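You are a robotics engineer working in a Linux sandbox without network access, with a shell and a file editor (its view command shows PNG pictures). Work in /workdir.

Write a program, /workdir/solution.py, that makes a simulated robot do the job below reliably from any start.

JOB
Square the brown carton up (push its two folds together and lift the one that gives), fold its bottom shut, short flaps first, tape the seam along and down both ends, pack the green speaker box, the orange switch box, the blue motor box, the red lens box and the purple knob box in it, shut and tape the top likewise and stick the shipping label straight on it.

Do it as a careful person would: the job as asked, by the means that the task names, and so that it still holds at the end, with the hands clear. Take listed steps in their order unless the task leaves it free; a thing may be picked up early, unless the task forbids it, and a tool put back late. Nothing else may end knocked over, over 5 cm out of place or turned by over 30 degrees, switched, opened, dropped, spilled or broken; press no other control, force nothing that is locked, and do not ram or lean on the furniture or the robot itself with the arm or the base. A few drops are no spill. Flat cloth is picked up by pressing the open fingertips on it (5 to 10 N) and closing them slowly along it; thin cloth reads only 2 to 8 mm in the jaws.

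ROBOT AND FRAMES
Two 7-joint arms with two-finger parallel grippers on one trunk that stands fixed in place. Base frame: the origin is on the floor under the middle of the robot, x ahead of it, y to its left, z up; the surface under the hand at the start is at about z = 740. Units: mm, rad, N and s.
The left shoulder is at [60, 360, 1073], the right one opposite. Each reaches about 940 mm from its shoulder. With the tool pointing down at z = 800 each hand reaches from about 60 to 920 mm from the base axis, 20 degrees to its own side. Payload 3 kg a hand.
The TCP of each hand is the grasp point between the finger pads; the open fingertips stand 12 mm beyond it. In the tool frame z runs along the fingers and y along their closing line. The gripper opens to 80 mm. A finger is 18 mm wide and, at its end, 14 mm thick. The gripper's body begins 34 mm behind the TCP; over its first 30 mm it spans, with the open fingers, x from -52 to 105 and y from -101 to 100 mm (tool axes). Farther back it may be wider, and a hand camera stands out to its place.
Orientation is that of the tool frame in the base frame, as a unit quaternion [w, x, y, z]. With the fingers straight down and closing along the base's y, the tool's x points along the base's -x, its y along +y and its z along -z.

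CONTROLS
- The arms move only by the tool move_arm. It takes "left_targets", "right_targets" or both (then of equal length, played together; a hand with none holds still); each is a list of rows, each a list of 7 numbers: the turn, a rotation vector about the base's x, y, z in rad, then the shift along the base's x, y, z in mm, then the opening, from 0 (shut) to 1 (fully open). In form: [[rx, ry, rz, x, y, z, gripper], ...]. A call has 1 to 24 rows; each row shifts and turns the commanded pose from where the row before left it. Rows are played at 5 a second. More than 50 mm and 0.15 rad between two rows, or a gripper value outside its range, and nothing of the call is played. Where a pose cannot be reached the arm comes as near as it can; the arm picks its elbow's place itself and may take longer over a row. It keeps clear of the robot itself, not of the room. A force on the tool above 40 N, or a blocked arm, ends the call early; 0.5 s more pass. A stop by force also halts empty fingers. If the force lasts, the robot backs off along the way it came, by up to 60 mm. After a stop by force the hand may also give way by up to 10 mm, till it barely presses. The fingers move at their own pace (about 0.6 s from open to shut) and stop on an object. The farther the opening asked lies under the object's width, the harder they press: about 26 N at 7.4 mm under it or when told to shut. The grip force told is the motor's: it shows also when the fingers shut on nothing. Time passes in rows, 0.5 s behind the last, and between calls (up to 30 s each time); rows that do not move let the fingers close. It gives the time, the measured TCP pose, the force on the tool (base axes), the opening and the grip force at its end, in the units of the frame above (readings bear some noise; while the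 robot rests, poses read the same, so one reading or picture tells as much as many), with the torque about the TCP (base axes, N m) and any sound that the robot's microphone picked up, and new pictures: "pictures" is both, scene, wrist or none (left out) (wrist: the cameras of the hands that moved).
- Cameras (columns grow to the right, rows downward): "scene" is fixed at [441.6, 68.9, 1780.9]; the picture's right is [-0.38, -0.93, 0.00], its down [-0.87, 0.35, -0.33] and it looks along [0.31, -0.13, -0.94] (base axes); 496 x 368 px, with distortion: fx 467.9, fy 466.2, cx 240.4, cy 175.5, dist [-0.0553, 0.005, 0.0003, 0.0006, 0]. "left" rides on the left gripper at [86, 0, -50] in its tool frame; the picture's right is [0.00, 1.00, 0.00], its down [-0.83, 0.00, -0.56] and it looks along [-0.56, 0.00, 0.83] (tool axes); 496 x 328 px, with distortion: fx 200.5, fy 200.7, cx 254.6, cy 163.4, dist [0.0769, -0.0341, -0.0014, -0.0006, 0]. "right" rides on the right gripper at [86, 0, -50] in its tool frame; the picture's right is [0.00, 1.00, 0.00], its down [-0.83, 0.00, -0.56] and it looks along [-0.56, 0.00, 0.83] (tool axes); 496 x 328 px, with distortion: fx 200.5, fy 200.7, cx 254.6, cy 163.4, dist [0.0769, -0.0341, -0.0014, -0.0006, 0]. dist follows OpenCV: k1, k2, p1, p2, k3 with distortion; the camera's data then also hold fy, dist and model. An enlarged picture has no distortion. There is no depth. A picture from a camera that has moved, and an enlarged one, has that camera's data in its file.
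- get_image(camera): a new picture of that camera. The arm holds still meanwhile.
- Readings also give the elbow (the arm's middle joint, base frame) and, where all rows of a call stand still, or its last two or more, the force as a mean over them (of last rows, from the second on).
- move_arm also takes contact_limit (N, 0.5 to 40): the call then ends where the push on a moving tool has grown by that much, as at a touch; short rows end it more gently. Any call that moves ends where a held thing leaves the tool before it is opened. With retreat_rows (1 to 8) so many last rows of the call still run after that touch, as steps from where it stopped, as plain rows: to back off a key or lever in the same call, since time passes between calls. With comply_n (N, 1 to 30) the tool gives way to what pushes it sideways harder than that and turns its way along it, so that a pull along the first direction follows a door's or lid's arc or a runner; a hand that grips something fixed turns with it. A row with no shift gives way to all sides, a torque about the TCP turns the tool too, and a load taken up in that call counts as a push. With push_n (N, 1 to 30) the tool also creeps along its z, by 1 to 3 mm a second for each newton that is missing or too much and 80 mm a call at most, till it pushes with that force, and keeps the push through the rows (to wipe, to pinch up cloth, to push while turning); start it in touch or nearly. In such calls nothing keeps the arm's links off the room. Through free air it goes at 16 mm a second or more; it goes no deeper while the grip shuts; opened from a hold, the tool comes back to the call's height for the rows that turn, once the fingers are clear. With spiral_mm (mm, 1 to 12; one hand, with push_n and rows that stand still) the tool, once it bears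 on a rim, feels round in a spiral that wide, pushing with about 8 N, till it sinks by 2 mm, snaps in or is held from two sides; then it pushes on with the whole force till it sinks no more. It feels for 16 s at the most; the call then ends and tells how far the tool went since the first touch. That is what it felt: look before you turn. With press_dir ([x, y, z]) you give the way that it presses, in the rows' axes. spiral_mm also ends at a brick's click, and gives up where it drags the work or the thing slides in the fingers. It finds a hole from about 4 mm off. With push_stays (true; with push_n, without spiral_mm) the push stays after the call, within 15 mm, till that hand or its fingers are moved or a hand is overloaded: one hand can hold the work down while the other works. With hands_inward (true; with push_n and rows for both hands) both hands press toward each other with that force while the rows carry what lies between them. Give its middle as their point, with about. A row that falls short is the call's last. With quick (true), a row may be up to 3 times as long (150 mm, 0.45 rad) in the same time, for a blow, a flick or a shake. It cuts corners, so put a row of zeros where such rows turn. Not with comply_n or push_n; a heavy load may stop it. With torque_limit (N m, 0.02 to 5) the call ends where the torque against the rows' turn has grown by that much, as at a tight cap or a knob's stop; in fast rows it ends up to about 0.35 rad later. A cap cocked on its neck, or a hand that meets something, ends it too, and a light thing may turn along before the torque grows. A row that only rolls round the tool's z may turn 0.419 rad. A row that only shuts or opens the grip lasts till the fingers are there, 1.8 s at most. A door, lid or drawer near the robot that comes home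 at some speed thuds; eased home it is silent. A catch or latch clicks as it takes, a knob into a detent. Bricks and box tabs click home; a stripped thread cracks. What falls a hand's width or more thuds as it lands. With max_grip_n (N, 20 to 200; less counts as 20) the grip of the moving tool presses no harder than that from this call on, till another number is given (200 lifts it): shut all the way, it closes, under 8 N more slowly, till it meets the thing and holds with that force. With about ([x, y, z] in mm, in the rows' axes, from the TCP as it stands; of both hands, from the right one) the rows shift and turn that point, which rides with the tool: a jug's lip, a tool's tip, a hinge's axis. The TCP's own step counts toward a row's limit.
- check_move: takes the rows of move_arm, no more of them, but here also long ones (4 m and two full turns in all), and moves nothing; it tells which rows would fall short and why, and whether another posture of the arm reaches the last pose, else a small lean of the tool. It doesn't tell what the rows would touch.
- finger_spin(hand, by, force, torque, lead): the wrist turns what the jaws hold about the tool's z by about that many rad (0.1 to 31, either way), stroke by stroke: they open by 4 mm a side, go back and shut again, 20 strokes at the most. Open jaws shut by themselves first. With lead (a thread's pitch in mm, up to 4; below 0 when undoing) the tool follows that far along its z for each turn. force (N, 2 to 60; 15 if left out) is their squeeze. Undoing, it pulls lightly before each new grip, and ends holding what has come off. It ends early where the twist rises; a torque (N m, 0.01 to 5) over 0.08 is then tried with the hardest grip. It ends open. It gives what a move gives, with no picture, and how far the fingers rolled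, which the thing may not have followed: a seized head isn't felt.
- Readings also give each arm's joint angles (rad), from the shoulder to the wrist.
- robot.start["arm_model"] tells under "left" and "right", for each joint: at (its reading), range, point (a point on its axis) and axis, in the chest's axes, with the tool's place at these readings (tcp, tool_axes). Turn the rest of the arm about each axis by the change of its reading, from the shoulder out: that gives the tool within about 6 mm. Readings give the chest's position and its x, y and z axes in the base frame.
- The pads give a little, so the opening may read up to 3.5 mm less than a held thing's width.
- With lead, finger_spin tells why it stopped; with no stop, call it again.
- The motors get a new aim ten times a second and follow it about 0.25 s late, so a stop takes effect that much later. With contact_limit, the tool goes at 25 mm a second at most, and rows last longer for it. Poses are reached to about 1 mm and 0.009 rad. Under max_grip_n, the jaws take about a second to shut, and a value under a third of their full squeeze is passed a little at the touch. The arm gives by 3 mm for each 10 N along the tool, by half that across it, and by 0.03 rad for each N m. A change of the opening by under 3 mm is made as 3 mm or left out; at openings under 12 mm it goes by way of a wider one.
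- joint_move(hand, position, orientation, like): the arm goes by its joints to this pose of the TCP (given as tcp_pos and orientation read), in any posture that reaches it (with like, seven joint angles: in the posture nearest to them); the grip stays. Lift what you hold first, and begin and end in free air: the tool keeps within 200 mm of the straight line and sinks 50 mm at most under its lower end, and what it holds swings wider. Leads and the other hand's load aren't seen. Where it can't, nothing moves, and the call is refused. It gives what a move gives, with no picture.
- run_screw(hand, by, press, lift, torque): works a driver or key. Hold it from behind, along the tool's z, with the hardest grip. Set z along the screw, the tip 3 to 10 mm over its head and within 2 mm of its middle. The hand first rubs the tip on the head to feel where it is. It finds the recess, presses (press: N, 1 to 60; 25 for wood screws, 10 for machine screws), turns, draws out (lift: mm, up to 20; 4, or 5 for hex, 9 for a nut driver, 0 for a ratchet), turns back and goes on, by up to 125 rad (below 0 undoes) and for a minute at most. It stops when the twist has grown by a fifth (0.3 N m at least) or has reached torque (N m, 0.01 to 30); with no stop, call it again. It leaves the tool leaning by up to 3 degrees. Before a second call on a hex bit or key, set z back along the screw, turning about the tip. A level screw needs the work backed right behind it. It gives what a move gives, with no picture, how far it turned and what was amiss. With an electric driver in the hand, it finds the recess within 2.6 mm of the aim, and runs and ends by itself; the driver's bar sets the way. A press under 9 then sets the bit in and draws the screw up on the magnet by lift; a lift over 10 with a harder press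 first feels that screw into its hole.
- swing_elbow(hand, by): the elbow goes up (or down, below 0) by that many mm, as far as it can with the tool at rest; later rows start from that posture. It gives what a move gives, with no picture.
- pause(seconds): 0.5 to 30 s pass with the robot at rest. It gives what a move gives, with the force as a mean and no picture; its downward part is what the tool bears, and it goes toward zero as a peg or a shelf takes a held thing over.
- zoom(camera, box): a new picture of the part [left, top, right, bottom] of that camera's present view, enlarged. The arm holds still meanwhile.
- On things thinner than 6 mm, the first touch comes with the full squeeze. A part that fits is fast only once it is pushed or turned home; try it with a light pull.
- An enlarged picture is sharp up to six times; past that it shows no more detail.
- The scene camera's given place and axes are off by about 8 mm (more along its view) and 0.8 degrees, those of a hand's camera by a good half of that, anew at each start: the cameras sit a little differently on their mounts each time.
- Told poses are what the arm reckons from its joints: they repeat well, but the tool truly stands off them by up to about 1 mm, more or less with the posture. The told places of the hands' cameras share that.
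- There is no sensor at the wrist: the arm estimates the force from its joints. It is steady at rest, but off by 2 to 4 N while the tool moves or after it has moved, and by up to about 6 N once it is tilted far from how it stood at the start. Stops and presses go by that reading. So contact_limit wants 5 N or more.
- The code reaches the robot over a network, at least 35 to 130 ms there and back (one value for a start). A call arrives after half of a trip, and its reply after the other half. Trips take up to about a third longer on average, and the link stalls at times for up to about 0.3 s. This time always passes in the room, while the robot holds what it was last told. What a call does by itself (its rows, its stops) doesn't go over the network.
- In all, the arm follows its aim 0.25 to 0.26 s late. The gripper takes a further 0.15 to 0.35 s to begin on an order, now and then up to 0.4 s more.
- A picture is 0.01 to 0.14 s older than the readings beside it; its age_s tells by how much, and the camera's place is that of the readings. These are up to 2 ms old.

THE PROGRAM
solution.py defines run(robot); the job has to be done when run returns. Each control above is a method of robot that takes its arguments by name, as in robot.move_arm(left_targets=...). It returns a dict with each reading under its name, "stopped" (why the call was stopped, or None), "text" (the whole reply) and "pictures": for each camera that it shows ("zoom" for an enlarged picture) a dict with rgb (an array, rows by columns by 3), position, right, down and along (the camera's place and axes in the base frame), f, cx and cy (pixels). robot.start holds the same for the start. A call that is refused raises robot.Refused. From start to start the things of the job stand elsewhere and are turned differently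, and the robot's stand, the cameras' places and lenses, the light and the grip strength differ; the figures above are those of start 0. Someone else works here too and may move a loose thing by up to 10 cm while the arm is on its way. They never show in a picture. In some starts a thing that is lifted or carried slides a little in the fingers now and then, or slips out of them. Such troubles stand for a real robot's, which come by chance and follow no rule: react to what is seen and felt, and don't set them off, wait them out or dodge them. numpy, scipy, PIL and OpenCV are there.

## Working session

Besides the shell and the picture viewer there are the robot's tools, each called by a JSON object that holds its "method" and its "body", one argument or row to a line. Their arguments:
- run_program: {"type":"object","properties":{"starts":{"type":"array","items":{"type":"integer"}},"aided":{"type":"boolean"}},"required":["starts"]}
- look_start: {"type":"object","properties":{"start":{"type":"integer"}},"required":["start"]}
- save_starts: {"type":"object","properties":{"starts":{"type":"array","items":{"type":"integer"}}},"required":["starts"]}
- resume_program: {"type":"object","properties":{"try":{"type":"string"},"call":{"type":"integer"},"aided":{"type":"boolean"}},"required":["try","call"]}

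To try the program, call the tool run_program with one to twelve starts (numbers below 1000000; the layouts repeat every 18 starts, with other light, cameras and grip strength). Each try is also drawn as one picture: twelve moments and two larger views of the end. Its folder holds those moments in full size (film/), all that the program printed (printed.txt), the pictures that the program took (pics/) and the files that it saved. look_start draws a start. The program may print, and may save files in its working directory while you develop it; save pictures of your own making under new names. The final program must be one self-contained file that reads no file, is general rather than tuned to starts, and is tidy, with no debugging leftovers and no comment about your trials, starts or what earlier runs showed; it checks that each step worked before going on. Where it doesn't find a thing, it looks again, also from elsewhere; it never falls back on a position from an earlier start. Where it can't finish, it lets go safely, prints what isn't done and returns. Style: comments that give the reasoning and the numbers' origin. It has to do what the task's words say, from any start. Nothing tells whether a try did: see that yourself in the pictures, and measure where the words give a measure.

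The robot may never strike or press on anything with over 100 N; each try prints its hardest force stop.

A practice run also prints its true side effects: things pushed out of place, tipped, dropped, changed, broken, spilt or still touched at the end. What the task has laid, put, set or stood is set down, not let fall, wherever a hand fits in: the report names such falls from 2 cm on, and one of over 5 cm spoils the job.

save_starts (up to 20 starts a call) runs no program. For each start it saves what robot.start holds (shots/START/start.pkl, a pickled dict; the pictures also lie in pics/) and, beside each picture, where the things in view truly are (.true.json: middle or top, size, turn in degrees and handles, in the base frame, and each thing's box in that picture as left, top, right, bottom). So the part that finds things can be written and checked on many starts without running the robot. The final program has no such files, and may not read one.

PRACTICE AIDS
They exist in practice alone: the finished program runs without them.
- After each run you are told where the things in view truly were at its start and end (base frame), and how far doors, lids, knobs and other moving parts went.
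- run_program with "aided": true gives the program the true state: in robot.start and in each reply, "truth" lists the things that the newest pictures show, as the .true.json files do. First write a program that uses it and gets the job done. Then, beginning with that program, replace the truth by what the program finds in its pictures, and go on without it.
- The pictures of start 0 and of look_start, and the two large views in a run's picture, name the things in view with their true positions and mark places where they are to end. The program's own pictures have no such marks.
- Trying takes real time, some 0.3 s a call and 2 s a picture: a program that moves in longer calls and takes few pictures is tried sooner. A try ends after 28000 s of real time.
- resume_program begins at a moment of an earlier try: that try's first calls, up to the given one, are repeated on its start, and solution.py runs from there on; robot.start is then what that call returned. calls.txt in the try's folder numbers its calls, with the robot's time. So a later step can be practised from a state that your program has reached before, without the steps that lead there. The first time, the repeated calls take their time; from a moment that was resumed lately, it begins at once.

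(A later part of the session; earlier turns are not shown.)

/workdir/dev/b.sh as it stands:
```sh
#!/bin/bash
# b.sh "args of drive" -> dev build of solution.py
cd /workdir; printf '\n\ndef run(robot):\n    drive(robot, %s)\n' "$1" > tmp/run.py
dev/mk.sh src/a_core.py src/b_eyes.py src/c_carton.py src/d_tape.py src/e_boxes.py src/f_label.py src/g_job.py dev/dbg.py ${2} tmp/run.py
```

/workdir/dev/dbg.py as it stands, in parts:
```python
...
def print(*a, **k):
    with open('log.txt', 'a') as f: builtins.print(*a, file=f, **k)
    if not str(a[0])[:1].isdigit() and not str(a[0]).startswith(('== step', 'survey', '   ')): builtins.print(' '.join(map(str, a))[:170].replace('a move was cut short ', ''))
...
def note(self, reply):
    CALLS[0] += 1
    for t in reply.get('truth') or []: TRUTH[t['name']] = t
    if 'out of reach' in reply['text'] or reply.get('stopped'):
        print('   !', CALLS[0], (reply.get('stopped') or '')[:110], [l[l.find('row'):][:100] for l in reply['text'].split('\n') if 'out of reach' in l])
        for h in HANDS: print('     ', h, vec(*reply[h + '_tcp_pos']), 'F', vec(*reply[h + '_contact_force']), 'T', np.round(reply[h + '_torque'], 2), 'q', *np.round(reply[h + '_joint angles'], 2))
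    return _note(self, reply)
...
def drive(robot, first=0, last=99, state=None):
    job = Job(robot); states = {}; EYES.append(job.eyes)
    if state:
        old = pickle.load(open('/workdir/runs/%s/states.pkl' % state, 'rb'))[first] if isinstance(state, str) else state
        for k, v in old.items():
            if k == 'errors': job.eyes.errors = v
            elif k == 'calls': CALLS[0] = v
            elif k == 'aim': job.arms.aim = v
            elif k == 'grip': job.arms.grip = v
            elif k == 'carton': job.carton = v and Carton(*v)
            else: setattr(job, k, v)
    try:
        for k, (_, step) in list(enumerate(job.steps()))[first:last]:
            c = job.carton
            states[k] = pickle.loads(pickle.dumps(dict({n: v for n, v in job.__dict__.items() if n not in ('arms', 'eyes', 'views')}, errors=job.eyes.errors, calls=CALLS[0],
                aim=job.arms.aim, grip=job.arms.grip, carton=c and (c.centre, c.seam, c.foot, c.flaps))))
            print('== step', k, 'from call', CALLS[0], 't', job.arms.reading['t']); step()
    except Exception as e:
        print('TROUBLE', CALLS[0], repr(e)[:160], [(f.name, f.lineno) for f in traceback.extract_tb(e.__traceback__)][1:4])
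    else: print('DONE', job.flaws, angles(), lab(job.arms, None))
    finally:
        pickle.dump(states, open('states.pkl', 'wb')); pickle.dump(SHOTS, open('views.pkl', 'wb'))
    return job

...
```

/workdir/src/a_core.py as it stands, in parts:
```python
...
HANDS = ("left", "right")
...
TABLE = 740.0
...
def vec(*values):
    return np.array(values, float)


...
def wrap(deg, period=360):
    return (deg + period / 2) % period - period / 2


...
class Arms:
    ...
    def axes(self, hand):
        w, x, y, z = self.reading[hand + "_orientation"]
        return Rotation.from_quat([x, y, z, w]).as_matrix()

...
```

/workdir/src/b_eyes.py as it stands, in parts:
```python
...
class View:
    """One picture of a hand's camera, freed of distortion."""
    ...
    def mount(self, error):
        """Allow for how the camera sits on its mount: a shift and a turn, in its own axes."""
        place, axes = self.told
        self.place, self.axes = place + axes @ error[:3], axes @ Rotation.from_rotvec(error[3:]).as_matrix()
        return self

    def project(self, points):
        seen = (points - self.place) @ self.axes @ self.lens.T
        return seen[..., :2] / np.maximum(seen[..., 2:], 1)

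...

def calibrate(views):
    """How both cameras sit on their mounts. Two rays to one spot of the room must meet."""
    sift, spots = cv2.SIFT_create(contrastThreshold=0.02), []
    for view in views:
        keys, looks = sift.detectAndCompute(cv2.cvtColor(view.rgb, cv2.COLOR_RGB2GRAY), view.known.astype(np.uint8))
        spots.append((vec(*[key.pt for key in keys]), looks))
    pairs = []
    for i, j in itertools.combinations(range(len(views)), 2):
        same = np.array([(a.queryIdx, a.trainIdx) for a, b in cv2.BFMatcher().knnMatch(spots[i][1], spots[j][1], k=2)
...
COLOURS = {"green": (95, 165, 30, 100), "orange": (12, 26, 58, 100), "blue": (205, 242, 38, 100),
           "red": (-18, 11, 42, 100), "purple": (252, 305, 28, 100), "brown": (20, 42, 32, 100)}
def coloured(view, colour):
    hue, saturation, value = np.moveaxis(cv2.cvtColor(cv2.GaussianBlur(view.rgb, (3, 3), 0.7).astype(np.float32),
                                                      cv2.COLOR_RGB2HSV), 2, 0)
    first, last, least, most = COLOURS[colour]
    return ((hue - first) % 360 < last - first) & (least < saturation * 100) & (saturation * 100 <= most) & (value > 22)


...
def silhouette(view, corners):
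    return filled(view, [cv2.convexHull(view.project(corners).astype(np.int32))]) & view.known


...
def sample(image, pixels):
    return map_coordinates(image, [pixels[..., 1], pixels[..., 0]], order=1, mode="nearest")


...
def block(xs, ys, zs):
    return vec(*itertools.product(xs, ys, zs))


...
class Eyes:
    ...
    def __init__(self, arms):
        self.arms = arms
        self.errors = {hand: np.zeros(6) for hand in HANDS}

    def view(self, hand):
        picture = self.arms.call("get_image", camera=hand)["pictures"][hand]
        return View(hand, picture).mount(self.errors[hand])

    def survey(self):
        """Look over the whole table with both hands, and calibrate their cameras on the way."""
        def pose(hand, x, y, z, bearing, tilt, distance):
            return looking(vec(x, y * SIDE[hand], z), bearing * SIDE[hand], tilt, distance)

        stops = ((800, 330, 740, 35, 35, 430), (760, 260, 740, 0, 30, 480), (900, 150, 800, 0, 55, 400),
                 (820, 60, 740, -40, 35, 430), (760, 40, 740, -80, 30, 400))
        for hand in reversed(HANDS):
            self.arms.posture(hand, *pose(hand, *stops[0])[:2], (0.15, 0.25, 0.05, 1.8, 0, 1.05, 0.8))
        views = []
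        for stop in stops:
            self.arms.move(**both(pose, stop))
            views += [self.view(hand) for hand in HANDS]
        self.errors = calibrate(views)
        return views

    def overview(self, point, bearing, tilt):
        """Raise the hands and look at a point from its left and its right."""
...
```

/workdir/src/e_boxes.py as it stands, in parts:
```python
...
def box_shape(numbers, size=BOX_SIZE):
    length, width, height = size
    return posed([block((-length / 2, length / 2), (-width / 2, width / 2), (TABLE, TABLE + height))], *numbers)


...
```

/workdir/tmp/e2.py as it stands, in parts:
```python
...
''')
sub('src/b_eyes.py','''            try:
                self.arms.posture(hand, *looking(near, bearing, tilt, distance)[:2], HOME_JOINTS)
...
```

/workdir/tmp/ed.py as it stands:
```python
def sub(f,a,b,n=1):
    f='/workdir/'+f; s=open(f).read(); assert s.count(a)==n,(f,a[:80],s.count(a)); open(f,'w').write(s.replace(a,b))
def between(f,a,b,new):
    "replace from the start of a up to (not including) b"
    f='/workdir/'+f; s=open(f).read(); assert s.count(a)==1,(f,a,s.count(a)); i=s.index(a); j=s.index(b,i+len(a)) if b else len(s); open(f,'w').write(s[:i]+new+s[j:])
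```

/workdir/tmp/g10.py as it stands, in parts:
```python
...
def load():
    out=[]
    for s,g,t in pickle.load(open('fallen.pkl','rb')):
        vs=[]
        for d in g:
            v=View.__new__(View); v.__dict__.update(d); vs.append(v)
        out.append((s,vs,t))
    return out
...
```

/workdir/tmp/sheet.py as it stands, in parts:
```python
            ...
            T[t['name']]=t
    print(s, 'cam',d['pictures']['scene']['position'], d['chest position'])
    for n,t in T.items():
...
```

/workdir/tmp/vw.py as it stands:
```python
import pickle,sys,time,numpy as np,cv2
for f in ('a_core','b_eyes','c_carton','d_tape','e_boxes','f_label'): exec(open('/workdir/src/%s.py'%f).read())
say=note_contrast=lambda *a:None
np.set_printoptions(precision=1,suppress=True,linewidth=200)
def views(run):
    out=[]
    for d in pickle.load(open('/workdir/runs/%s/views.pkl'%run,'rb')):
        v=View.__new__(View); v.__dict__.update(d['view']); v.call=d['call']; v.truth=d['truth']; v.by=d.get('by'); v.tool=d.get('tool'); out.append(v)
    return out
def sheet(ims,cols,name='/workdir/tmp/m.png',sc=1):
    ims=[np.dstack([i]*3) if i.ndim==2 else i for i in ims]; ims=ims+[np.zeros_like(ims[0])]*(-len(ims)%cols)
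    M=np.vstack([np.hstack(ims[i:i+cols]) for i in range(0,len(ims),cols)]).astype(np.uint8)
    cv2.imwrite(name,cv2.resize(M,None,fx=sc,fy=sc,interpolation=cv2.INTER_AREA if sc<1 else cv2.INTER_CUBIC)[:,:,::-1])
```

View /workdir/tmp/m.png

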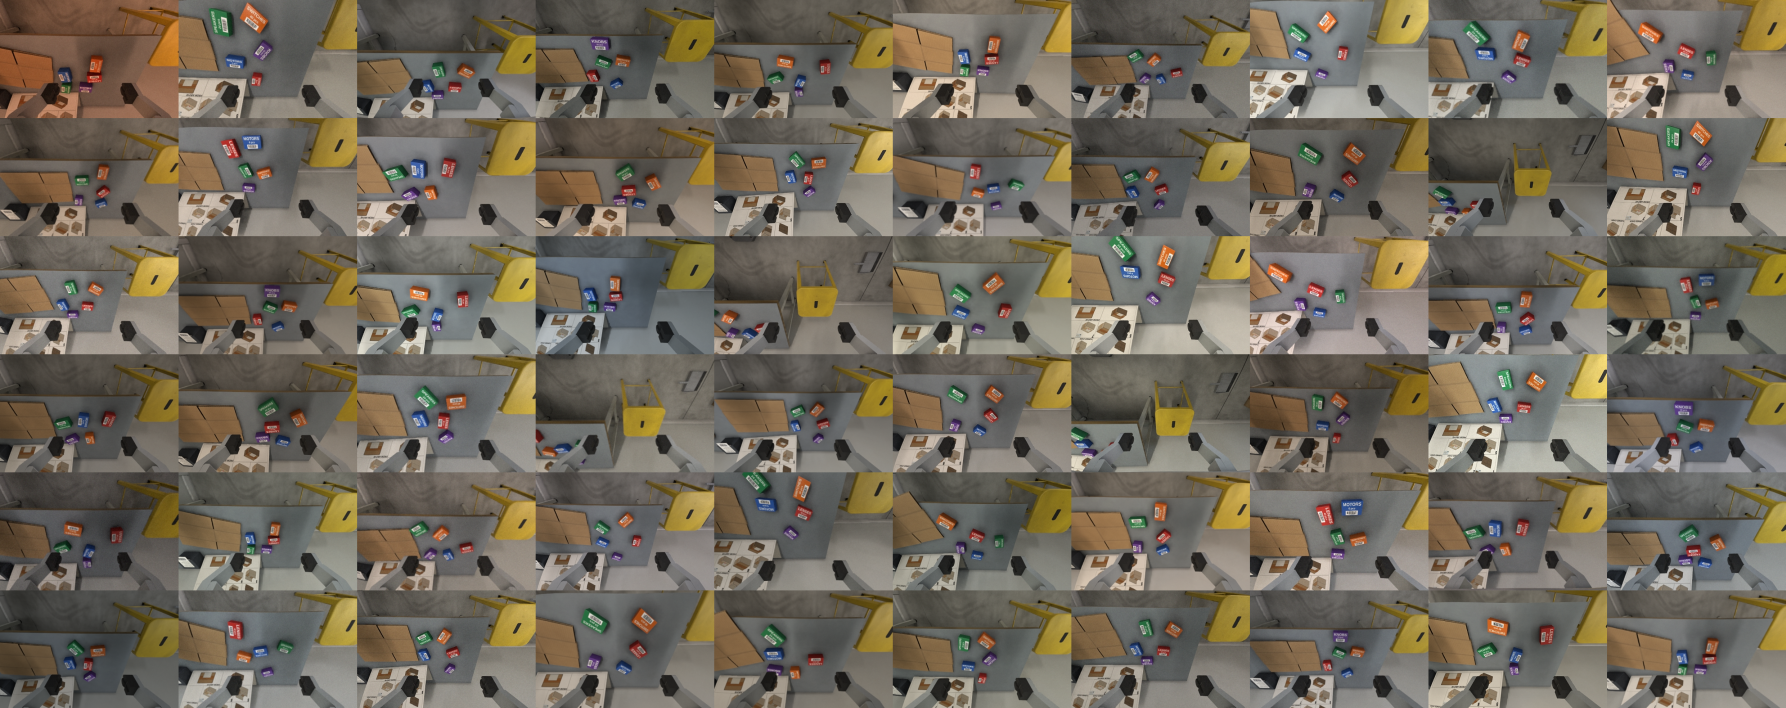

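```bash
cd /workdir; cat > tmp/q3.py <<'E'
exec(open('/workdir/tmp/vw.py').read())
import os
def tab(v):
    P=block(np.arange(580,841,8),np.arange(-650,421,8),(TABLE,))
    px=v.project(P); z=(P-v.place)@v.axes[:,2]
    ok=(sample(np.pad(v.known,1)*1.0,px+1)>0.99)&(z>50)
    c=np.stack([sample(v.rgb[...,k].astype(float),px[ok]) for k in range(3)],1)
    return c
def mode(c):
    ch=np.log((c[:,[0,2]]+1)/(c[:,1:2]+1))
    H,a,b=np.histogram2d(ch[:,0],ch[:,1],bins=100,range=[[-1,1],[-1,1]])
    H=cv2.GaussianBlur(H,(0,0),1.5); i,j=np.unravel_index(H.argmax(),H.shape)
    m=vec(a[i]+.01,b[j]+.01); sel=np.linalg.norm(ch-m,axis=1)<0.1
    return np.median(ch[sel],0),sel.mean(),np.median(c[sel,1])
for run in ('066_start32','066_start21','066_start24','063_start1','063_start13'):
    V=views(run); print(run,len(V))
    for h in HANDS:
      o=[]
      for v in V[:10]+V[10::6]:
        if v.hand!=h: continue
        c=tab(v)
        if len(c)>100: m,s,g=mode(c); o.append('%d,%d(%d,%d)'%(m[0]*100,m[1]*100,s*100,g))
      print(' ',h,*o)
E
python3 tmp/q3.py
```

```text
066_start32 18
  left 29,-22(53,71) 55,-60(43,89) 55,-61(37,88) 55,-61(36,85) 55,-61(35,83) 29,-22(43,68) 29,-22(48,73)
  right 0,-5(48,77) 0,-5(44,77) 27,-43(42,76) 27,-42(42,84) 27,-42(49,86)
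066_start21 27
  left -2,-1(63,94) -3,-1(45,94) -2,-2(53,98) -2,-2(42,85) -2,-2(42,85) 23,-38(39,103) -3,-1(48,96)
  right -1,-2(50,86) -1,-2(47,106) -2,-2(45,101) -2,-2(42,87) 24,-38(42,97) -2,-2(44,105)
066_start24 29
  left -1,-6(67,91) -1,-6(47,84) -1,-6(49,89) 0,-6(43,77) 0,-6(43,84) -1,-6(48,103) -1,-6(71,86)
  right -3,-4(48,67) -2,-4(48,82) -2,-4(45,88) -2,-4(44,90) 23,-41(45,97) -2,-4(41,89) 23,-41(55,101)
063_start1 197
  left 0,-1(53,85) 26,-38(47,107) 26,-38(48,105) 0,-2(39,89) 26,-38(38,107) 26,-38(49,109) 26,-38(44,110) 0,-1(62,79) 0,-1(62,80) 0,-2(44,94) 0,-1(79,99) 23,-33(42,102) 0,-1(57,102) 0,-2(56,89) 2,-4(63,95)
  right -3,0(52,84) -3,1(46,84) 22,-35(45,92) 22,-35(45,99) 22,-35(53,93) 22,-35(56,101) 21,-33(45,105) -3,1(82,90) -3,1(82,91) -3,1(82,92) 22,-35(37,103) -3,0(37,76) -3,0(37,75) -3,0(36,74) -3,0(34,77) 19,-31(58,86) -3,0(33,97) -4,1(64,82) -4,1(64,78) -4,1(64,85) -4,1(64,78) -4,1(64,77) -3,1(81,95) -3,1(81,102) -3,1(81,98) -3,0(74,93) -3,1(71,88)
063_start13 129
  left -5,2(75,100) -4,1(53,108) -5,2(52,92) -4,1(51,98) -4,1(47,97) -5,1(55,96) -4,1(54,108) 21,-35(52,103) -4,1(41,97) -4,1(49,104) -4,1(44,98) 18,-30(43,98) -4,1(51,89) -5,1(58,118) -4,1(51,104)
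  right 24,-39(49,89) -2,-2(47,96) 24,-39(49,88) -2,-1(45,102) -2,-1(44,96) 23,-38(50,100) 23,-39(41,113) 23,-39(40,110) -2,-2(89,118) -1,-3(31,108) -1,-3(63,90) -2,-2(66,84) -2,-2(89,92) -2,-2(100,117) -1,-2(46,106)
```

```bash
cd /workdir; cat > tmp/e1.py <<'E'
exec(open('/workdir/tmp/ed.py').read())
sub('src/b_eyes.py','''    def project(self, points):''','''    def balance(self, gains):
        self.rgb = np.clip(self.rgb * gains, 0, 255).astype(np.uint8)
        return self

    def project(self, points):''')
sub('src/b_eyes.py','''def calibrate(views):''','''def white_balance(views):
    """The gains for red, green and blue that make the table a plain mid grey in one camera's views.
    Of what lies in the table's plane, the bluer half is bare table and the rest mostly card."""
    table, seen = block(range(580, 841, 8), range(-650, 421, 8), (TABLE,)), []
    for view in views:
        pixels = view.project(table)
        pixels = pixels[sample(np.pad(view.known, 1) * 1.0, pixels + 1) > 0.99].astype(int)
        seen.append(cv2.blur(view.rgb, (5, 5))[pixels[:, 1], pixels[:, 0]] + 0.5)
    seen = np.vstack(seen)
    warmth = seen[:, 0] / seen[:, 2]
    seen = seen[warmth < np.median(warmth)]
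    return 95 / np.median(seen[:, 1]) / np.median(seen / seen[:, 1:2], axis=0)


def calibrate(views):''')
sub('src/b_eyes.py','''        self.errors = {hand: np.zeros(6) for hand in HANDS}
''','''        self.errors = {hand: np.zeros(6) for hand in HANDS}
        self.gains = {hand: np.ones(3) for hand in HANDS}
''')
sub('src/b_eyes.py','''        return View(hand, picture).mount(self.errors[hand])''','''        return View(hand, picture).mount(self.errors[hand]).balance(self.gains[hand])''')
sub('src/b_eyes.py','''        self.errors = calibrate(views)
        return views
''','''        self.errors = calibrate(views)
        self.gains = {hand: white_balance([view for view in views if view.hand == hand]) for hand in HANDS}
        return [view.balance(self.gains[view.hand]) for view in views]
''')
E
python3 tmp/e1.py
cat > tmp/q4.py <<'E'
exec(open('/workdir/tmp/vw.py').read())
import json
S=[32]+list(range(1000,1059))
res={}
G=[]
for s in S:
    st=pickle.load(open('shots/%d/start.pkl'%s,'rb'))
    for h in HANDS:
        v=View(h,st['pictures'][h]); tr=json.load(open('shots/%d/pics/000_%s.true.json'%(s,h)))
        if isinstance(tr,dict): tr=tr.get('things') or list(tr.values())[0]
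        try: g=white_balance([v])
        except Exception as e: continue
        G.append((s,h,g))
        raw=v.rgb.copy()
        for mode in ('raw','bal'):
            if mode=='bal': v.balance(g)
            hsv=cv2.cvtColor(cv2.GaussianBlur(v.rgb,(3,3),0.7).astype(np.float32),cv2.COLOR_RGB2HSV)
            for t in tr:
                n=t['name']
                if n.endswith('box') and h=='left':
                    sil=silhouette(v,box_shape(vec(*t['centre'][:2],t['yaw']))[0])
                    sil=cv2.erode(sil,np.ones((3,3)))>0
                    if sil.sum()<400: continue
                    p=hsv[sil]; p=p[p[:,1]>np.percentile(p[:,1],50)]
                    c=n.split()[0]; mid=np.mean(COLOURS[c][:2])
                    res.setdefault((c,mode),[]).append((s,np.median(wrap(p[:,0]-mid))+mid,np.median(p[:,1])*100,coloured(v,c)[sil].mean()*100))
for k in sorted(res):
    a=np.array(res[k]); print(k,COLOURS[k[0]],len(a),*['%s %s'%(n,np.percentile(a[:,i],(0,5,50,95,100)).round()) for i,n in ((1,'h'),(2,'s'),(3,'cov'))])
for s,h,g in G:
    if abs(np.log(g[0]/g[2]))>0.15 or g[1]>1.45 or g[1]<0.7: print(s,h,np.round(g*100))
E
python3 tmp/q4.py 2>&1 | tail -50
```

```text
('blue', 'bal') (205, 242, 38, 100) 59 h [219. 220. 220. 221. 222.] s [55. 63. 68. 72. 74.] cov [41. 52. 69. 78. 80.]
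('blue', 'raw') (205, 242, 38, 100) 59 h [218. 219. 220. 221. 226.] s [46. 61. 67. 74. 76.] cov [43. 51. 68. 83. 86.]
('green', 'bal') (95, 165, 30, 100) 58 h [136. 137. 140. 142. 143.] s [51. 53. 59. 64. 65.] cov [47. 54. 65. 74. 77.]
('green', 'raw') (95, 165, 30, 100) 58 h [ 95. 132. 140. 145. 150.] s [50. 50. 59. 64. 67.] cov [23. 55. 66. 79. 80.]
('orange', 'bal') (12, 26, 58, 100) 58 h [20. 20. 21. 22. 23.] s [73. 74. 79. 82. 84.] cov [44. 52. 61. 69. 71.]
('orange', 'raw') (12, 26, 58, 100) 58 h [17. 20. 21. 23. 24.] s [70. 72. 79. 82. 89.] cov [42. 49. 60. 70. 85.]
('purple', 'bal') (252, 305, 28, 100) 59 h [270. 271. 273. 275. 283.] s [47. 49. 54. 59. 61.] cov [39. 51. 64. 73. 75.]
('purple', 'raw') (252, 305, 28, 100) 59 h [259. 265. 271. 281. 323.] s [47. 47. 54. 58. 62.] cov [ 0. 50. 63. 74. 77.]
('red', 'bal') (-18, 11, 42, 100) 56 h [0. 2. 3. 3. 5.] s [67. 69. 75. 79. 84.] cov [61. 63. 71. 81. 83.]
('red', 'raw') (-18, 11, 42, 100) 56 h [-1.  1.  3.  4.  5.] s [65. 68. 74. 80. 90.] cov [59. 60. 70. 81. 85.]
32 left [ 96. 129. 161.]
1022 left [113. 102.  92.]
1035 left [127. 111. 108.]
1044 right [108.  94.  91.]
1049 right [120. 104.  96.]
```

```bash
cd /workdir; cat > tmp/q5.py <<'E'
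exec(open('/workdir/tmp/vw.py').read())
S=[32]+list(range(1000,1059)); R=[]
for s in S:
    st=pickle.load(open('shots/%d/start.pkl'%s,'rb'))
    for h in HANDS:
        im=np.asarray(st['pictures'][h]['rgb']).astype(np.float32); g=im.mean(2)
        noise=np.median(abs(g-cv2.medianBlur(g,5)))/np.median(g)*100
        gr=lambda a:np.hypot(cv2.Sobel(a,cv2.CV_32F,1,0),cv2.Sobel(a,cv2.CV_32F,0,1))
        sharp=np.percentile(gr(g),99.5)/np.percentile(gr(cv2.GaussianBlur(g,(0,0),2)),99.5)
        R.append((s,HANDS.index(h),noise,sharp,np.median(g),(im.max(2)>250).mean()*100,*st[h+'_tcp_pos'],st['pictures'][h]['f']))
R=np.array(R)
for i,n in enumerate('noise sharp median sat x y z f'.split()):
    o=np.argsort(R[:,i+2]); print(n,np.round(np.percentile(R[:,i+2],(0,5,50,95,100)),2),R[o[:3],:2].astype(int).tolist(),R[o[-3:],:2].astype(int).tolist())
for s in (1017,1023,1032,1035):
    st=pickle.load(open('shots/%d/start.pkl'%s,'rb')); print(s,*[(st[h+'_tcp_pos'],np.round(st[h+'_joint angles'],1).tolist()) for h in HANDS], st['chest position'])
E
python3 tmp/q5.py 2>&1 | tail -50
```

```text
noise [0.3 0.4 0.9 1.6 1.8] [[1045, 0], [1024, 0], [1052, 0]] [[1039, 0], [1049, 1], [1005, 0]]
sharp [1.8 1.9 2.3 2.8 2.9] [[1013, 1], [1030, 1], [1028, 0]] [[1018, 1], [1046, 0], [1057, 0]]
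median [ 67.3  83.6  98.5 123.  138. ] [[1020, 1], [1039, 0], [1049, 0]] [[1026, 0], [1006, 0], [1037, 0]]
sat [0.  0.  0.  0.3 1.2] [[32, 0], [32, 1], [1000, 1]] [[1031, 1], [1024, 1], [1004, 1]]
x [321.8 429.7 548.6 651.5 684.4] [[1032, 0], [1023, 0], [1035, 0]] [[1014, 1], [1002, 1], [1009, 1]]
y [-317.6 -230.7   76.7  386.1  687.9] [[1025, 1], [1044, 1], [1000, 1]] [[1035, 0], [1023, 0], [1032, 0]]
z [ 976.6  980.7 1037.5 1080.7 1085.3] [[1048, 0], [1025, 1], [32, 0]] [[1006, 0], [1051, 0], [1031, 1]]
f [200.5 200.5 200.5 200.5 200.5] [[32, 0], [32, 1], [1000, 0]] [[1057, 1], [1058, 0], [1058, 1]]
1017 ([350.0, 663.7, 1037.8], [-0.8, -0.3, 0.0, 2.5, 0.0, 1.0, -0.8]) ([656.0, -166.9, 1022.9], [0.2, 0.3, 0.1, 1.8, -0.0, 1.0, 0.3]) [-0.1, 0.1, 1072.8]
1023 ([333.6, 678.6, 1001.9], [-0.9, -0.3, 0.0, 2.6, 0.0, 0.9, -0.9]) ([519.7, -186.9, 995.3], [0.3, -0.1, 0.1, 2.4, 0.0, 0.8, 0.4]) [-0.1, 0.1, 1072.9]
1032 ([321.8, 687.9, 982.3], [-0.9, -0.3, 0.0, 2.6, 0.0, 0.8, -0.9]) ([626.9, -105.1, 1034.6], [0.7, 0.3, -0.3, 1.8, 0.1, 1.1, 0.4]) [-0.1, 0.1, 1072.9]
1035 ([349.3, 663.9, 1003.8], [-0.8, -0.3, 0.0, 2.6, 0.0, 0.9, -0.8]) ([549.5, -195.4, 1004.4], [0.2, -0.0, 0.1, 2.3, 0.0, 0.9, 0.3]) [0.1, 0.0, 1073.2]
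```

```bash
cd /workdir; python3 - <<'E'
exec(open('/workdir/tmp/ed.py').read())
sub('dev/dbg.py',"errors=job.eyes.errors, calls","errors=job.eyes.errors, gains=job.eyes.gains, calls")
sub('dev/dbg.py',"            elif k == 'calls'","            elif k == 'gains': job.eyes.gains = v\n            elif k == 'calls'")
E
cat tmp/p5.py | head -60; dev/b.sh "0, 99"
```

```text
import sys; sys.path.insert(0,'/workdir/dev'); sys.path.insert(0,'/workdir/tmp')
from mock import *
import mock, lay
import pickle
GUN={}
for s in range(12):
    for d in pickle.load(open('/workdir/runs/056_start%d/shots.pkl'%s,'rb')):
        for t in d['truth'].values():
            if 'gun' in t['name']: GUN[s]=(*t['handles'][0][:2],t['yaw'])
def setup(s=12,gun=None,spotx=None):
    g=load(*['src/%s.py'%f for f in ('a_core','b_eyes','c_carton','d_tape','e_boxes','f_label','g_job')])
    for n in ('peeked','piv','gun_truth','box_truth','check','lab'): g[n]=lambda *a:''
    T=lay.load(s); vec=g['vec']; m=Mock(); job=g['Job'](m)
    g['Eyes'].view=lambda self,h:None; g['calibrate']=lambda v:None
    def survey():
        job.eyes.survey()
        job.boxes={n.split()[0]:vec(*t['centre'][:2],t['yaw']) for n,t in T.items() if n.endswith(' box')}
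        job.gun=vec(*(gun or GUN.get(s,(585,-438,10)))); job.flat=vec(*T['brown carton']['centre'][:2],T['brown carton']['yaw']); job.label=vec(*T['shipping label']['centre'][:2],T['shipping label']['yaw']+90)
        job.spot=vec(spotx or np.clip(job.label[0]-235,630,660),-5,0)
    job.survey=survey
    g['find_box']=lambda v,c,*a:(job.boxes[c],1); g['hang']=g['true_fallen']=g['angles']=lambda *a:0; g['coloured']=lambda *a:np.ones(3,bool); g['note_contrast']=lambda *a:0; g['find_label']=lambda v,*a:(np.r_[0,0,job.carton.seam] if a else job.label,1); g['find_gun']=lambda v:(job.gun,1); g['find_card']=lambda v,sh,guess:(guess,1)
    g['still_there']=g['is_packed']=lambda *a:True; g['bare_spots']=lambda *a:0
    def width(h):
        n=[f.name for f in traceback.extract_stack()]
        return 3.2 if 'pinch_card' in n else 22 if h=='right' and 'tape_half' in n else .4 if 'put_label' in n else 0 if 'draw_back' in n else 48
    job.arms.width=width
    class Rip(str):
        def __contains__(s,x): return True
    note=job.arms.note
    def note2(r): r=note(r); job.arms.sounds=Rip(); return r
    job.arms.note=note2
    return g,m,job
if __name__=='__main__':
    g,m,job=setup(int(sys.argv[1]))
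    for k,(nm,st) in enumerate(job.steps()):
        n=len(m.log); st(); L=m.log; m.log=L[n:]; print('== step',k,nm,len(m.log),'calls t',int(m.t)); m.report(cl=30); m.log=L
```

{"method": "run_program", "body": {
  "starts": [32,1032],
  "aided": true
}}

```text
start 32: the program ran to its end; ended at 1568 s after 889 calls; force stops 4, the hardest at 40 N; side effects: none; picture: runs/070_start32/film.png
truly, at the start (base frame, mm): brown carton middle [701.0, -19.0, 742.0], turned -104.0 degrees; green speaker box middle [806.0, 150.0, 757.0], turned -12.0 degrees; brown carton inside top [658.0, -8.0, 818.0], turned -104.0 degrees; orange switch box middle [634.0, 316.0, 757.0], turned -6.0 degrees; blue motor box middle [706.0, 162.0, 757.0], turned 3.0 degrees; red lens box middle [720.0, 312.0, 757.0], turned -85.0 degrees; purple knob box middle [809.0, 262.0, 757.0], turned 82.0 degrees; shipping label middle [870.0, -295.0, 815.0], turned -90.0 degrees; brown carton back wall middle [664.0, -164.0, 751.0], turned to 178.0 degrees (shut 90.0, open 0.0); brown carton back bottom flap middle [578.0, -142.0, 751.0], turned to 0.0 degrees (shut 90.0, open 0.0); brown carton back top flap middle [750.0, -186.0, 751.0], turned to 0.0 degrees (shut 90.0, open 0.0); red tape gun middle [674.0, -456.0, 769.0], turned 10.0 degrees; label feeder middle [896.0, -295.0, 777.0], turned -90.0 degrees; brown carton left bottom flap middle [628.0, 36.0, 748.0], turned to 0.0 degrees (shut 90.0, open 0.0); brown carton front bottom flap middle [615.0, 3.0, 742.0], turned to 0.0 degrees (shut 90.0, open 0.0); brown carton front top flap middle [788.0, -41.0, 742.0], turned to 0.0 degrees (shut 90.0, open 0.0)
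truly, at the end (base frame, mm): brown carton middle [721.0, -4.0, 792.0], turned -64.0 degrees; shipping label middle [617.0, -51.0, 846.0], turned 25.0 degrees; brown carton back top flap middle [619.0, -58.0, 844.0], turned to 89.2 degrees (shut 90.0, open 0.0); brown carton right top flap middle [684.0, -106.0, 839.0], turned to 89.7 degrees (shut 90.0, open 0.0); brown carton left top flap middle [622.0, 28.0, 839.0], turned to 89.7 degrees (shut 90.0, open 0.0); brown carton front top flap middle [687.0, -20.0, 844.0], turned to 89.3 degrees (shut 90.0, open 0.0); brown carton back wall middle [585.0, -75.0, 792.0], turned to 92.0 degrees (shut 90.0, open 0.0); brown carton left wall middle [604.0, 61.0, 792.0], turned to 88.0 degrees (shut 90.0, open 0.0); brown carton right wall middle [701.0, -140.0, 792.0], turned to 88.0 degrees (shut 90.0, open 0.0)
truly, parts that move: brown carton back wall turns from 90 (shut) to 0 (open) degrees: 178 at the start, 45 to 178 on the way, 92 at the end; brown carton back bottom flap turns from 90 (shut) to 0 (open) degrees: 0 at the start, -2.2 to 90.3 on the way, 90 at the end; brown carton back top flap turns from 90 (shut) to 0 (open) degrees: 0 at the start, -90.2 to 89.5 on the way, 89.2 at the end; brown carton left bottom flap turns from 90 (shut) to 0 (open) degrees: 0 at the start, 0 to 146.3 on the way, 89.7 at the end; brown carton front bottom flap turns from 90 (shut) to 0 (open) degrees: 0 at the start, 0 to 90.3 on the way, 90 at the end; brown carton front top flap turns from 90 (shut) to 0 (open) degrees: 0 at the start, -91.7 to 90 on the way, 89.3 at the end; brown carton left wall turns from 90 (shut) to 0 (open) degrees: 2 at the start, 2 to 135 on the way, 88 at the end; brown carton left top flap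 turns from 90 (shut) to 0 (open) degrees: 0 at the start, -109.2 to 107.3 on the way, 89.7 at the end
Starting this step again: (stopped in row 2 (left hand): the force on the tool passed its limit at 40 N (the readings are from after the stop); the c
Starting this step again: (stopped in row 2 (left hand): the force on the tool passed its limit at 40 N (the readings are from after the stop); the c
Starting this step again: (stopped in row 2 (left hand): the force on the tool passed its limit at 40 N (the readings are from after the stop); the c
Starting this step again: (stopped in row 2 (left hand): the force on the tool passed its limit at 40 N (the readings are from after the stop); the c
DONE [] Bbf=90 Btf=89 fbf=90 ftf=89 lbf=89 ltf=89 lw=88 rbf=89 rtf=89 | [653.  -39.5 792. ] [721.  -4.] yaw -64.0 [617. -51. 846.  25.   1.]

start 1032: the program ran to its end; ended at 344 s after 188 calls; force stops 0; side effects: none; picture: runs/070_start1032/film.png
truly, at the start (base frame, mm): brown carton middle [686.0, -33.0, 742.0], turned -107.0 degrees; green speaker box middle [676.0, 410.0, 757.0], turned 69.0 degrees; brown carton inside top [643.0, -20.0, 818.0], turned -107.0 degrees; orange switch box middle [745.0, 174.0, 757.0], turned 69.0 degrees; blue motor box middle [706.0, 276.0, 757.0], turned -80.0 degrees; red lens box middle [583.0, 169.0, 757.0], turned -10.0 degrees; purple knob box middle [889.0, 310.0, 757.0], turned -69.0 degrees; shipping label middle [870.0, -295.0, 815.0], turned -90.0 degrees; brown carton back wall middle [643.0, -176.0, 751.0], turned to 178.0 degrees (shut 90.0, open 0.0); brown carton back bottom flap middle [558.0, -151.0, 751.0], turned to 0.0 degrees (shut 90.0, open 0.0); brown carton front bottom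 flap middle [601.0, -7.0, 742.0], turned to 0.0 degrees (shut 90.0, open 0.0); brown carton left wall middle [696.0, 1.0, 748.0], turned to 2.0 degrees (shut 90.0, open 0.0); brown carton left bottom flap middle [615.0, 25.0, 748.0], turned to 0.0 degrees (shut 90.0, open 0.0); brown carton back top flap middle [728.0, -202.0, 751.0], turned to 0.0 degrees (shut 90.0, open 0.0); brown carton front top flap middle [771.0, -58.0, 742.0], turned to 0.0 degrees (shut 90.0, open 0.0); brown carton left top flap middle [777.0, -23.0, 748.0], turned to 0.0 degrees (shut 90.0, open 0.0)
truly, at the end (base frame, mm): brown carton middle [686.0, -33.0, 742.0], turned -107.0 degrees; green speaker box middle [676.0, 410.0, 757.0], turned 69.0 degrees; brown carton inside top [643.0, -20.0, 818.0], turned -107.0 degrees; orange switch box middle [745.0, 174.0, 757.0], turned 69.0 degrees; blue motor box middle [785.0, 410.0, 757.0], turned -155.0 degrees; purple knob box middle [970.0, 331.0, 757.0], turned -63.0 degrees; shipping label middle [870.0, -295.0, 815.0], turned -90.0 degrees; brown carton back top flap middle [728.0, -202.0, 751.0], turned to 0.0 degrees (shut 90.0, open 0.0); brown carton back wall middle [643.0, -176.0, 751.0], turned to 178.0 degrees (shut 90.0, open 0.0); red tape gun middle [729.0, -484.0, 769.0], turned 8.0 degrees; brown carton back bottom flap middle [558.0, -151.0, 751.0], turned to 0.0 degrees (shut 90.0, open 0.0); label feeder middle [896.0, -295.0, 777.0], turned -90.0 degrees; brown carton front top flap middle [771.0, -58.0, 742.0], turned to 0.0 degrees (shut 90.0, open 0.0); brown carton left bottom flap middle [615.0, 25.0, 748.0], turned to 0.0 degrees (shut 90.0, open 0.0); brown carton left top flap middle [777.0, -23.0, 748.0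], turned to 0.0 degrees (shut 90.0, open 0.0); brown carton left wall middle [696.0, 1.0, 748.0], turned to 2.0 degrees (shut 90.0, open 0.0)
truly, parts that move: brown carton back wall turns from 90 (shut) to 0 (open) degrees: 178 at the start, 178 to 178 on the way, 178 at the end; brown carton back bottom flap turns from 90 (shut) to 0 (open) degrees: 0 at the start, 0 to 0 on the way, 0 at the end; brown carton front bottom flap turns from 90 (shut) to 0 (open) degrees: 0 at the start, 0 to 0 on the way, 0 at the end; brown carton left wall turns from 90 (shut) to 0 (open) degrees: 2 at the start, 2 to 2 on the way, 2 at the end; brown carton left bottom flap turns from 90 (shut) to 0 (open) degrees: 0 at the start, 0 to 0 on the way, 0 at the end; brown carton back top flap turns from 90 (shut) to 0 (open) degrees: 0 at the start, 0 to 0 on the way, 0 at the end; brown carton front top flap turns from 90 (shut) to 0 (open) degrees: 0 at the start, 0 to 0 on the way, 0 at the end; brown carton left top flap turns from 90 (shut) to 0 (open) degrees: 0 at the start, 0 to 0 on the way, 0 at the end
Starting this step again: (out of reach)
Starting this step again: (out of reach)
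Starting this step again: (out of reach)
Starting this step again: (out of reach)
Starting this step again: (out of reach)
Starting this step again: (out of reach)
Starting this step again: (out of reach)
Starting this step again: (out of reach)
Starting this step again: (out of reach)
Starting this step again: (out of reach)
Starting this step again: (out of reach)
Starting this step again: (out of reach)
Starting this step again: (out of reach)
TROUBLE 188 Trouble('the boxes could not be put aside') [('clear_the_spot', 1538), ('must', 1433)]
```

```bash
cd /workdir; grep -n -B6 -A6 "force on the tool" runs/070_start32/log.txt | cut -c1-210 | head -60; echo ----; head -50 runs/070_start1032/log.txt | cut -c1-210
```

```text
1-== step 0 from call 0 t 0.0
2-survey label [ 870.3 -295.6    0.1] [870.0, -295.0, 815.0] gun [ 584.4 -490.5   10.5] [ 585. -489.   10.] flat [ 701.5  -20.  -104.3] {'green': array([806.3, 149. , -12.6]), 'orange': array([634. , 314.9,  -5
3-== step 1 from call 17 t 12.7
4-23 search L [ 0.8 -2.   0. ] R [-1.4 -0.6 -1.2]  red box (array([719. , 311.9,  96. ,  75. ,  50. ,  34. ]), 1.0)
5-23 red L [ 0.8 -2.   0. ] R [-1.4 -0.6 -1.2]  [719.  311.9  96. ] [720. 312. 757. -85.   0.] [20.  0.  0.]
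6:   ! 26 stopped in row 5 (left hand): the force on the tool changed by as much as was asked; the commanded pose now li []
7-      left [725.6 311.  787.6] F [-0.9 -2.4 -0.2] T [0.1 0.1 0.1] q -0.43 0.82 0.5 1.83 -0.78 0.47 -2.64
8-      right [ 670.2 -300.3 1060.1] F [-1.5  0.  -1.9] T [ 0.  -0.3 -0.1] q 0.03 0.21 0.07 1.83 -0.02 1.11 0.11
9-26 touch L [-0.9 -2.4 -0.2] R [-1.5  0.  -1.9]  [ 0.3 -0.5  0. ]
10-27 dragging L [-4.6 -1.6  9.3] R [-1.5  0.  -1.8] 
11:   ! 28 stopped in row 2 (left hand): the force on the tool passed its limit at 40 N (the readings are from after the  []
12-      left [727.2 311.4 787.6] F [-2.3 -0.8  3.9] T [ 0.1  0.1 -0. ] q -0.43 0.82 0.51 1.82 -0.78 0.48 -2.64
13-      right [ 670.1 -300.3 1060.2] F [-1.2 -0.1 -1.6] T [ 0.1 -0.3 -0.2] q 0.03 0.21 0.07 1.83 -0.02 1.11 0.11
14:Starting this step again: a move was cut short (stopped in row 2 (left hand): the force on the tool passed its limit at 40 N (the readings are from after the stop); the commanded pose is now the measured one
15-38 search L [ 0.3 -0.8 -2.3] R [-1.3 -1.1 -1.5]  red box (array([719.6, 311.8,  95. ,  75. ,  50. ,  34. ]), 1.0)
16-38 red L [ 0.3 -0.8 -2.3] R [-1.3 -1.1 -1.5]  [719.6 311.8  95. ] [720. 312. 757. -85.   0.] [19.3  5.2  0. ]
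17:   ! 41 stopped in row 5 (left hand): the force on the tool changed by as much as was asked; the commanded pose now li []
18-      left [726.1 310.9 787.8] F [-0.3 -1.2  0. ] T [0.1 0.1 0. ] q -0.44 0.82 0.51 1.83 -0.79 0.48 -2.63
19-      right [ 670.1 -300.1 1060.1] F [-1.1 -1.4 -0.3] T [ 0.2 -0.2 -0.2] q 0.03 0.21 0.07 1.83 -0.02 1.11 0.11
20-41 touch L [-0.3 -1.2  0. ] R [-1.1 -1.4 -0.3]  [ 0.2 -0.5  0.2]
21-42 dragging L [-3.4 -0.6  8.6] R [-1.2 -1.1 -0.2] 
22:   ! 43 stopped in row 2 (left hand): the force on the tool passed its limit at 40 N (the readings are from after the  []
23-      left [728.4 311.5 787.8] F [-0.5 -1.8  0.8] T [ 0.1  0.1 -0.1] q -0.44 0.82 0.52 1.82 -0.78 0.48 -2.64
24-      right [ 670.1 -300.2 1060.1] F [-1.4 -1.  -0.8] T [ 0.2 -0.2 -0.1] q 0.03 0.21 0.07 1.83 -0.02 1.11 0.11
25:Starting this step again: a move was cut short (stopped in row 2 (left hand): the force on the tool passed its limit at 40 N (the readings are from after the stop); the commanded pose is now the measured one
26-53 search L [-0.9 -2.2 -1.6] R [-1.  -0.9 -0.7]  red box (array([722.2, 312.3,  95.3,  75. ,  50. ,  34. ]), 1.0)
27-53 red L [-0.9 -2.2 -1.6] R [-1.  -0.9 -0.7]  [722.2 312.3  95.3] [723. 313. 757. -86.   0.] [19.3  5.2  0. ]
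28:   ! 56 stopped in row 5 (left hand): the force on the tool changed by as much as was asked; the commanded pose now li []
29-      left [728.3 311.2 787.7] F [-0.5 -2.1 -1. ] T [0.2 0.1 0.1] q -0.44 0.82 0.51 1.82 -0.8 0.47 -2.62
30-      right [ 670.2 -299.6 1060.3] F [-1.5 -1.1 -0.1] T [ 0.  -0.2  0.1] q 0.03 0.2 0.07 1.83 -0.02 1.11 0.11
31-56 touch L [-0.5 -2.1 -1. ] R [-1.5 -1.1 -0.1]  [-0.1 -0.7  0.1]
32-57 dragging L [-3.7 -1.4  8.6] R [-1.4 -1.1 -0.3] 
33:   ! 58 stopped in row 2 (left hand): the force on the tool passed its limit at 40 N (the readings are from after the  []
34-      left [730.2 312.5 787.6] F [-3.7 -1.3  2.8] T [ 0.1 -0.1 -0. ] q -0.44 0.83 0.51 1.82 -0.79 0.47 -2.63
35-      right [ 670.2 -299.6 1060.4] F [-1.4 -0.8 -0.4] T [-0.  -0.2 -0. ] q 0.03 0.2 0.07 1.83 -0.02 1.11 0.11
36:Starting this step again: a move was cut short (stopped in row 2 (left hand): the force on the tool passed its limit at 40 N (the readings are from after the stop); the commanded pose is now the measured one
37-68 search L [-0.6 -1.8 -2.9] R [-0.1 -0.7 -1.5]  red box (array([722.4, 312.3,  96.3,  75. ,  50. ,  34. ]), 1.0)
38-68 red L [-0.6 -1.8 -2.9] R [-0.1 -0.7 -1.5]  [722.4 312.3  96.3] [724. 313. 757. -86.   0.] [20.  0.  0.]
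39:   ! 71 stopped in row 5 (left hand): the force on the tool changed by as much as was asked; the commanded pose now li []
40-      left [728.4 311.5 787.5] F [-0.3 -1.8  0.3] T [ 0.1  0.1 -0. ] q -0.44 0.82 0.51 1.82 -0.79 0.47 -2.63
41-      right [ 670.  -300.3 1060.2] F [-0.4  0.  -0.9] T [ 0.  -0.2 -0.1] q 0.03 0.2 0.07 1.83 -0.02 1.11 0.11
42-71 touch L [-0.3 -1.8  0.3] R [-0.4  0.  -0.9]  [-0.2 -0.4 -0.1]
43-72 dragging L [-3.2 -0.9  9.1] R [-0.3 -0.1 -1. ] 
44:   ! 73 stopped in row 2 (left hand): the force on the tool passed its limit at 40 N (the readings are from after the  []
45-      left [730.1 311.5 787.6] F [-0.9 -1.5  1.6] T [0.2 0.  0. ] q -0.44 0.83 0.51 1.82 -0.79 0.47 -2.63
46-      right [ 670.  -300.2 1060.3] F [-0.2 -0.5 -0.3] T [ 0.1 -0.1 -0.1] q 0.03 0.2 0.07 1.83 -0.02 1.11 0.11
47:Starting this step again: a move was cut short (stopped in row 2 (left hand): the force on the tool passed its limit at 40 N (the readings are from after the stop); the commanded pose is now the measured one
48-83 search L [-0.4 -2.  -0.3] R [-1.6 -0.9 -0.9]  red box (array([723.6, 312.2,  94.8,  75. ,  50. ,  34. ]), 1.0)
49-83 red L [-0.4 -2.  -0.3] R [-1.6 -0.9 -0.9]  [723.6 312.2  94.8] [724. 313. 757. -86.   0.] [0. 0. 0.]
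50-98 search L [ 0.8 -1.5 -1.4] R [-1.4 -0.9 -0.7]  blue box (array([705.8, 161.4,   2.9,  75. ,  50. ,  34. ]), 1.0)
51-98 blue L [ 0.8 -1.5 -1.4] R [-1.4 -0.9 -0.7]  [705.8 161.4   2.9] [706. 162. 757.   3.   0.] [0. 0. 0.]
52-113 search L [ 0.1 -0.8 -0.2] R [-1.4 -0.1 -1.6]  purple box (array([807.5, 261.7,  81.9,  75. ,  50. ,  34. ]), 1.0)
53-113 purple L [ 0.1 -0.8 -0.2] R [-1.4 -0.1 -1.6]  [807.5 261.7  81.9] [809. 262. 757.  82.   0.] [0. 0. 0.]
----
== step 0 from call 0 t 0.0
survey label [ 869.5 -295.3    0. ] [870.0, -295.0, 815.0] gun [ 637.1 -513.9    8.1] [ 639. -514.    8.] flat [ 685.   -33.2 -106.9] {'green': array([675.6, 409.7,  69.1]), 'orange': array([744.4, 173.7,  68.6
== step 1 from call 17 t 12.7
23 search L [0.3 1.2 2.1] R [-0.1  0.8 -1. ]  blue box (array([704.2, 276.1, 101.4,  75. ,  50. ,  34. ]), 1.0)
23 blue L [0.3 1.2 2.1] R [-0.1  0.8 -1. ]  [704.2 276.1 101.4] [706. 276. 757. -80.   0.] [0. 0. 0.]
38 search L [0.8 0.7 2.5] R [-0.5  0.3  0.7]  purple box (array([887.6, 309.7, -69. ,  75. ,  50. ,  34. ]), 1.0)
38 moved L [0.8 0.7 2.5] R [-0.5  0.3  0.7]  green [667.1 425.5 -20.5] [676. 410. 757.  69.   0.]
38 purple L [0.8 0.7 2.5] R [-0.5  0.3  0.7]  [887.6 309.7 -69. ] [889. 310. 757. -69.   0.] [-140.    0.    0.]
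41 touch L [-0.6  1.6  4. ] R [ 0.5 -0.9  0.5]  [-0.2 -0.  -4.7]
42 dragging L [0.1 0.5 4.8] R [ 0.4 -0.8  0.4] 
48 search L [1.6 1.8 1.2] R [ 0.6 -0.3 -1.3]  purple box (array([966.5, 329.8, -63. ,  75. ,  50. ,  34. ]), 1.0)
48 moved L [1.6 1.8 1.2] R [ 0.6 -0.3 -1.3]  green [675.7 410.2  68.7] [676. 410. 757.  69.   0.]
48 purple L [1.6 1.8 1.2] R [ 0.6 -0.3 -1.3]  [966.5 329.8 -63. ] [970. 331. 757. -63.   0.] [0. 0. 0.]
   ! 50  ['row 5 (row 5: the arm is stretched; short by 10.0 mm and 0.14 rad)']
      left [906.2 333.5 936. ] F [2.2 0.2 3.1] T [-0.   0.4 -0. ] q 0.02 1.28 0.31 0.45 -0.67 1.26 -1.95
      right [ 669.7 -300.5 1059.6] F [ 1.2  0.1 -2.1] T [-0.   0.1 -0.1] q 0.02 0.2 0.09 1.83 -0.02 1.1 0.11
Starting this step again: a move was cut short (out of reach)
59 search L [1.  0.8 0.9] R [ 0.   0.  -0.6]  purple box (array([968.3, 331. , -63.3,  75. ,  50. ,  34. ]), 1.0)
59 purple L [1.  0.8 0.9] R [ 0.   0.  -0.6]  [968.3 331.  -63.3] [970. 331. 757. -63.   0.] [0. 0. 0.]
   ! 61  ['row 5 (row 5: the arm is stretched; short by 9.0 mm and 0.122 rad)']
      left [906.4 335.  935.8] F [3.4 1.5 2.3] T [-0.2  0.6 -0. ] q 0.02 1.29 0.34 0.43 -0.69 1.27 -1.97
      right [ 669.7 -300.2 1059.8] F [-0.1  0.3  0. ] T [-0.  -0.1 -0.1] q 0.02 0.2 0.09 1.83 -0.02 1.1 0.12
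Starting this step again: a move was cut short (out of reach)
70 search L [0.  0.8 2.3] R [ 0.3  0.5 -1.4]  purple box (array([969.1, 331.2, -63.7,  75. ,  50. ,  34. ]), 1.0)
70 purple L [0.  0.8 2.3] R [ 0.3  0.5 -1.4]  [969.1 331.2 -63.7] [970. 331. 757. -63.   0.] [0. 0. 0.]
   ! 72  ['row 5 (row 5: the arm is stretched; short by 11.0 mm and 0.14 rad)']
      left [906.5 335.6 936.1] F [1.4 2.3 2.6] T [-0.3  0.3 -0.1] q 0.02 1.29 0.32 0.44 -0.69 1.27 -1.96
      right [ 670.  -300.1 1059.8] F [ 0.2  0.1 -1.3] T [-0. -0. -0.] q 0.02 0.2 0.09 1.83 -0.02 1.1 0.11
Starting this step again: a move was cut short (out of reach)
81 search L [2.2 0.3 2.5] R [ 1.8  0.1 -0.8]  purple box (array([967.6, 331.4, -64.1,  75. ,  50. ,  34. ]), 1.0)
81 purple L [2.2 0.3 2.5] R [ 1.8  0.1 -0.8]  [967.6 331.4 -64.1] [970. 331. 757. -63.   0.] [0. 0. 0.]
   ! 83  ['row 5 (row 5: the arm is stretched; short by 10.0 mm and 0.14 rad)']
      left [907.  334.8 935.2] F [1.7 1.6 2.5] T [-0.2  0.2 -0.1] q 0.07 1.26 0.1 0.48 -0.47 1.23 -1.98
      right [ 669.7 -300.6 1059.8] F [ 0.1 -0.5 -2.7] T [0.1 0.  0. ] q 0.02 0.2 0.09 1.84 -0.02 1.1 0.11
Starting this step again: a move was cut short (out of reach)
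92 search L [0.2 1.4 1.7] R [-0.5 -1.4 -1.4]  purple box (array([968.5, 331.5, -62.9,  75. ,  50. ,  34. ]), 1.0)
92 purple L [0.2 1.4 1.7] R [-0.5 -1.4 -1.4]  [968.5 331.5 -62.9] [970. 331. 757. -63.   0.] [0. 0. 0.]
   ! 94  ['row 5 (row 5: the arm is stretched; short by 9.0 mm and 0.122 rad)']
      left [907.1 336.  936.2] F [1.6 2.  3.2] T [-0.3  0.3 -0.1] q 0.03 1.27 0.26 0.47 -0.62 1.25 -1.96
      right [ 669.8 -300.5 1059.8] F [1.  0.4 0.1] T [-0.2  0.  -0.2] q 0.02 0.2 0.09 1.84 -0.02 1.1 0.11
Starting this step again: a move was cut short (out of reach)
103 search L [1.6 0.6 2.9] R [ 1.1  0.8 -0.6]  purple box (array([968.5, 331.3, -62.7,  75. ,  50. ,  34. ]), 1.0)
103 purple L [1.6 0.6 2.9] R [ 1.1  0.8 -0.6]  [968.5 331.3 -62.7] [970. 331. 757. -63.   0.] [0. 0. 0.]
   ! 105  ['row 5 (row 5: the arm is stretched; short by 9.0 mm and 0.122 rad)']
      left [906.8 337.2 935.5] F [1.6 3.2 2. ] T [-0.3  0.3 -0.1] q 0.04 1.24 0.17 0.5 -0.54 1.22 -1.97
      right [ 669.8 -300.2 1059.9] F [ 2.  -0.8 -1. ] T [ 0.1  0.2 -0.2] q 0.02 0.2 0.09 1.83 -0.02 1.1 0.11
Starting this step again: a move was cut short (out of reach)
114 search L [2.1 0.7 2.2] R [0.4 0.8 0. ]  purple box (array([967.6, 331.2, -63.5,  75. ,  50. ,  34. ]), 1.0)
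114 purple L [2.1 0.7 2.2] R [0.4 0.8 0. ]  [967.6 331.2 -63.5] [970. 331. 757. -63.   0.] [0. 0. 0.]
   ! 116  ['row 5 (row 5: the arm is stretched; short by 10.0 mm and 0.14 rad)']
```

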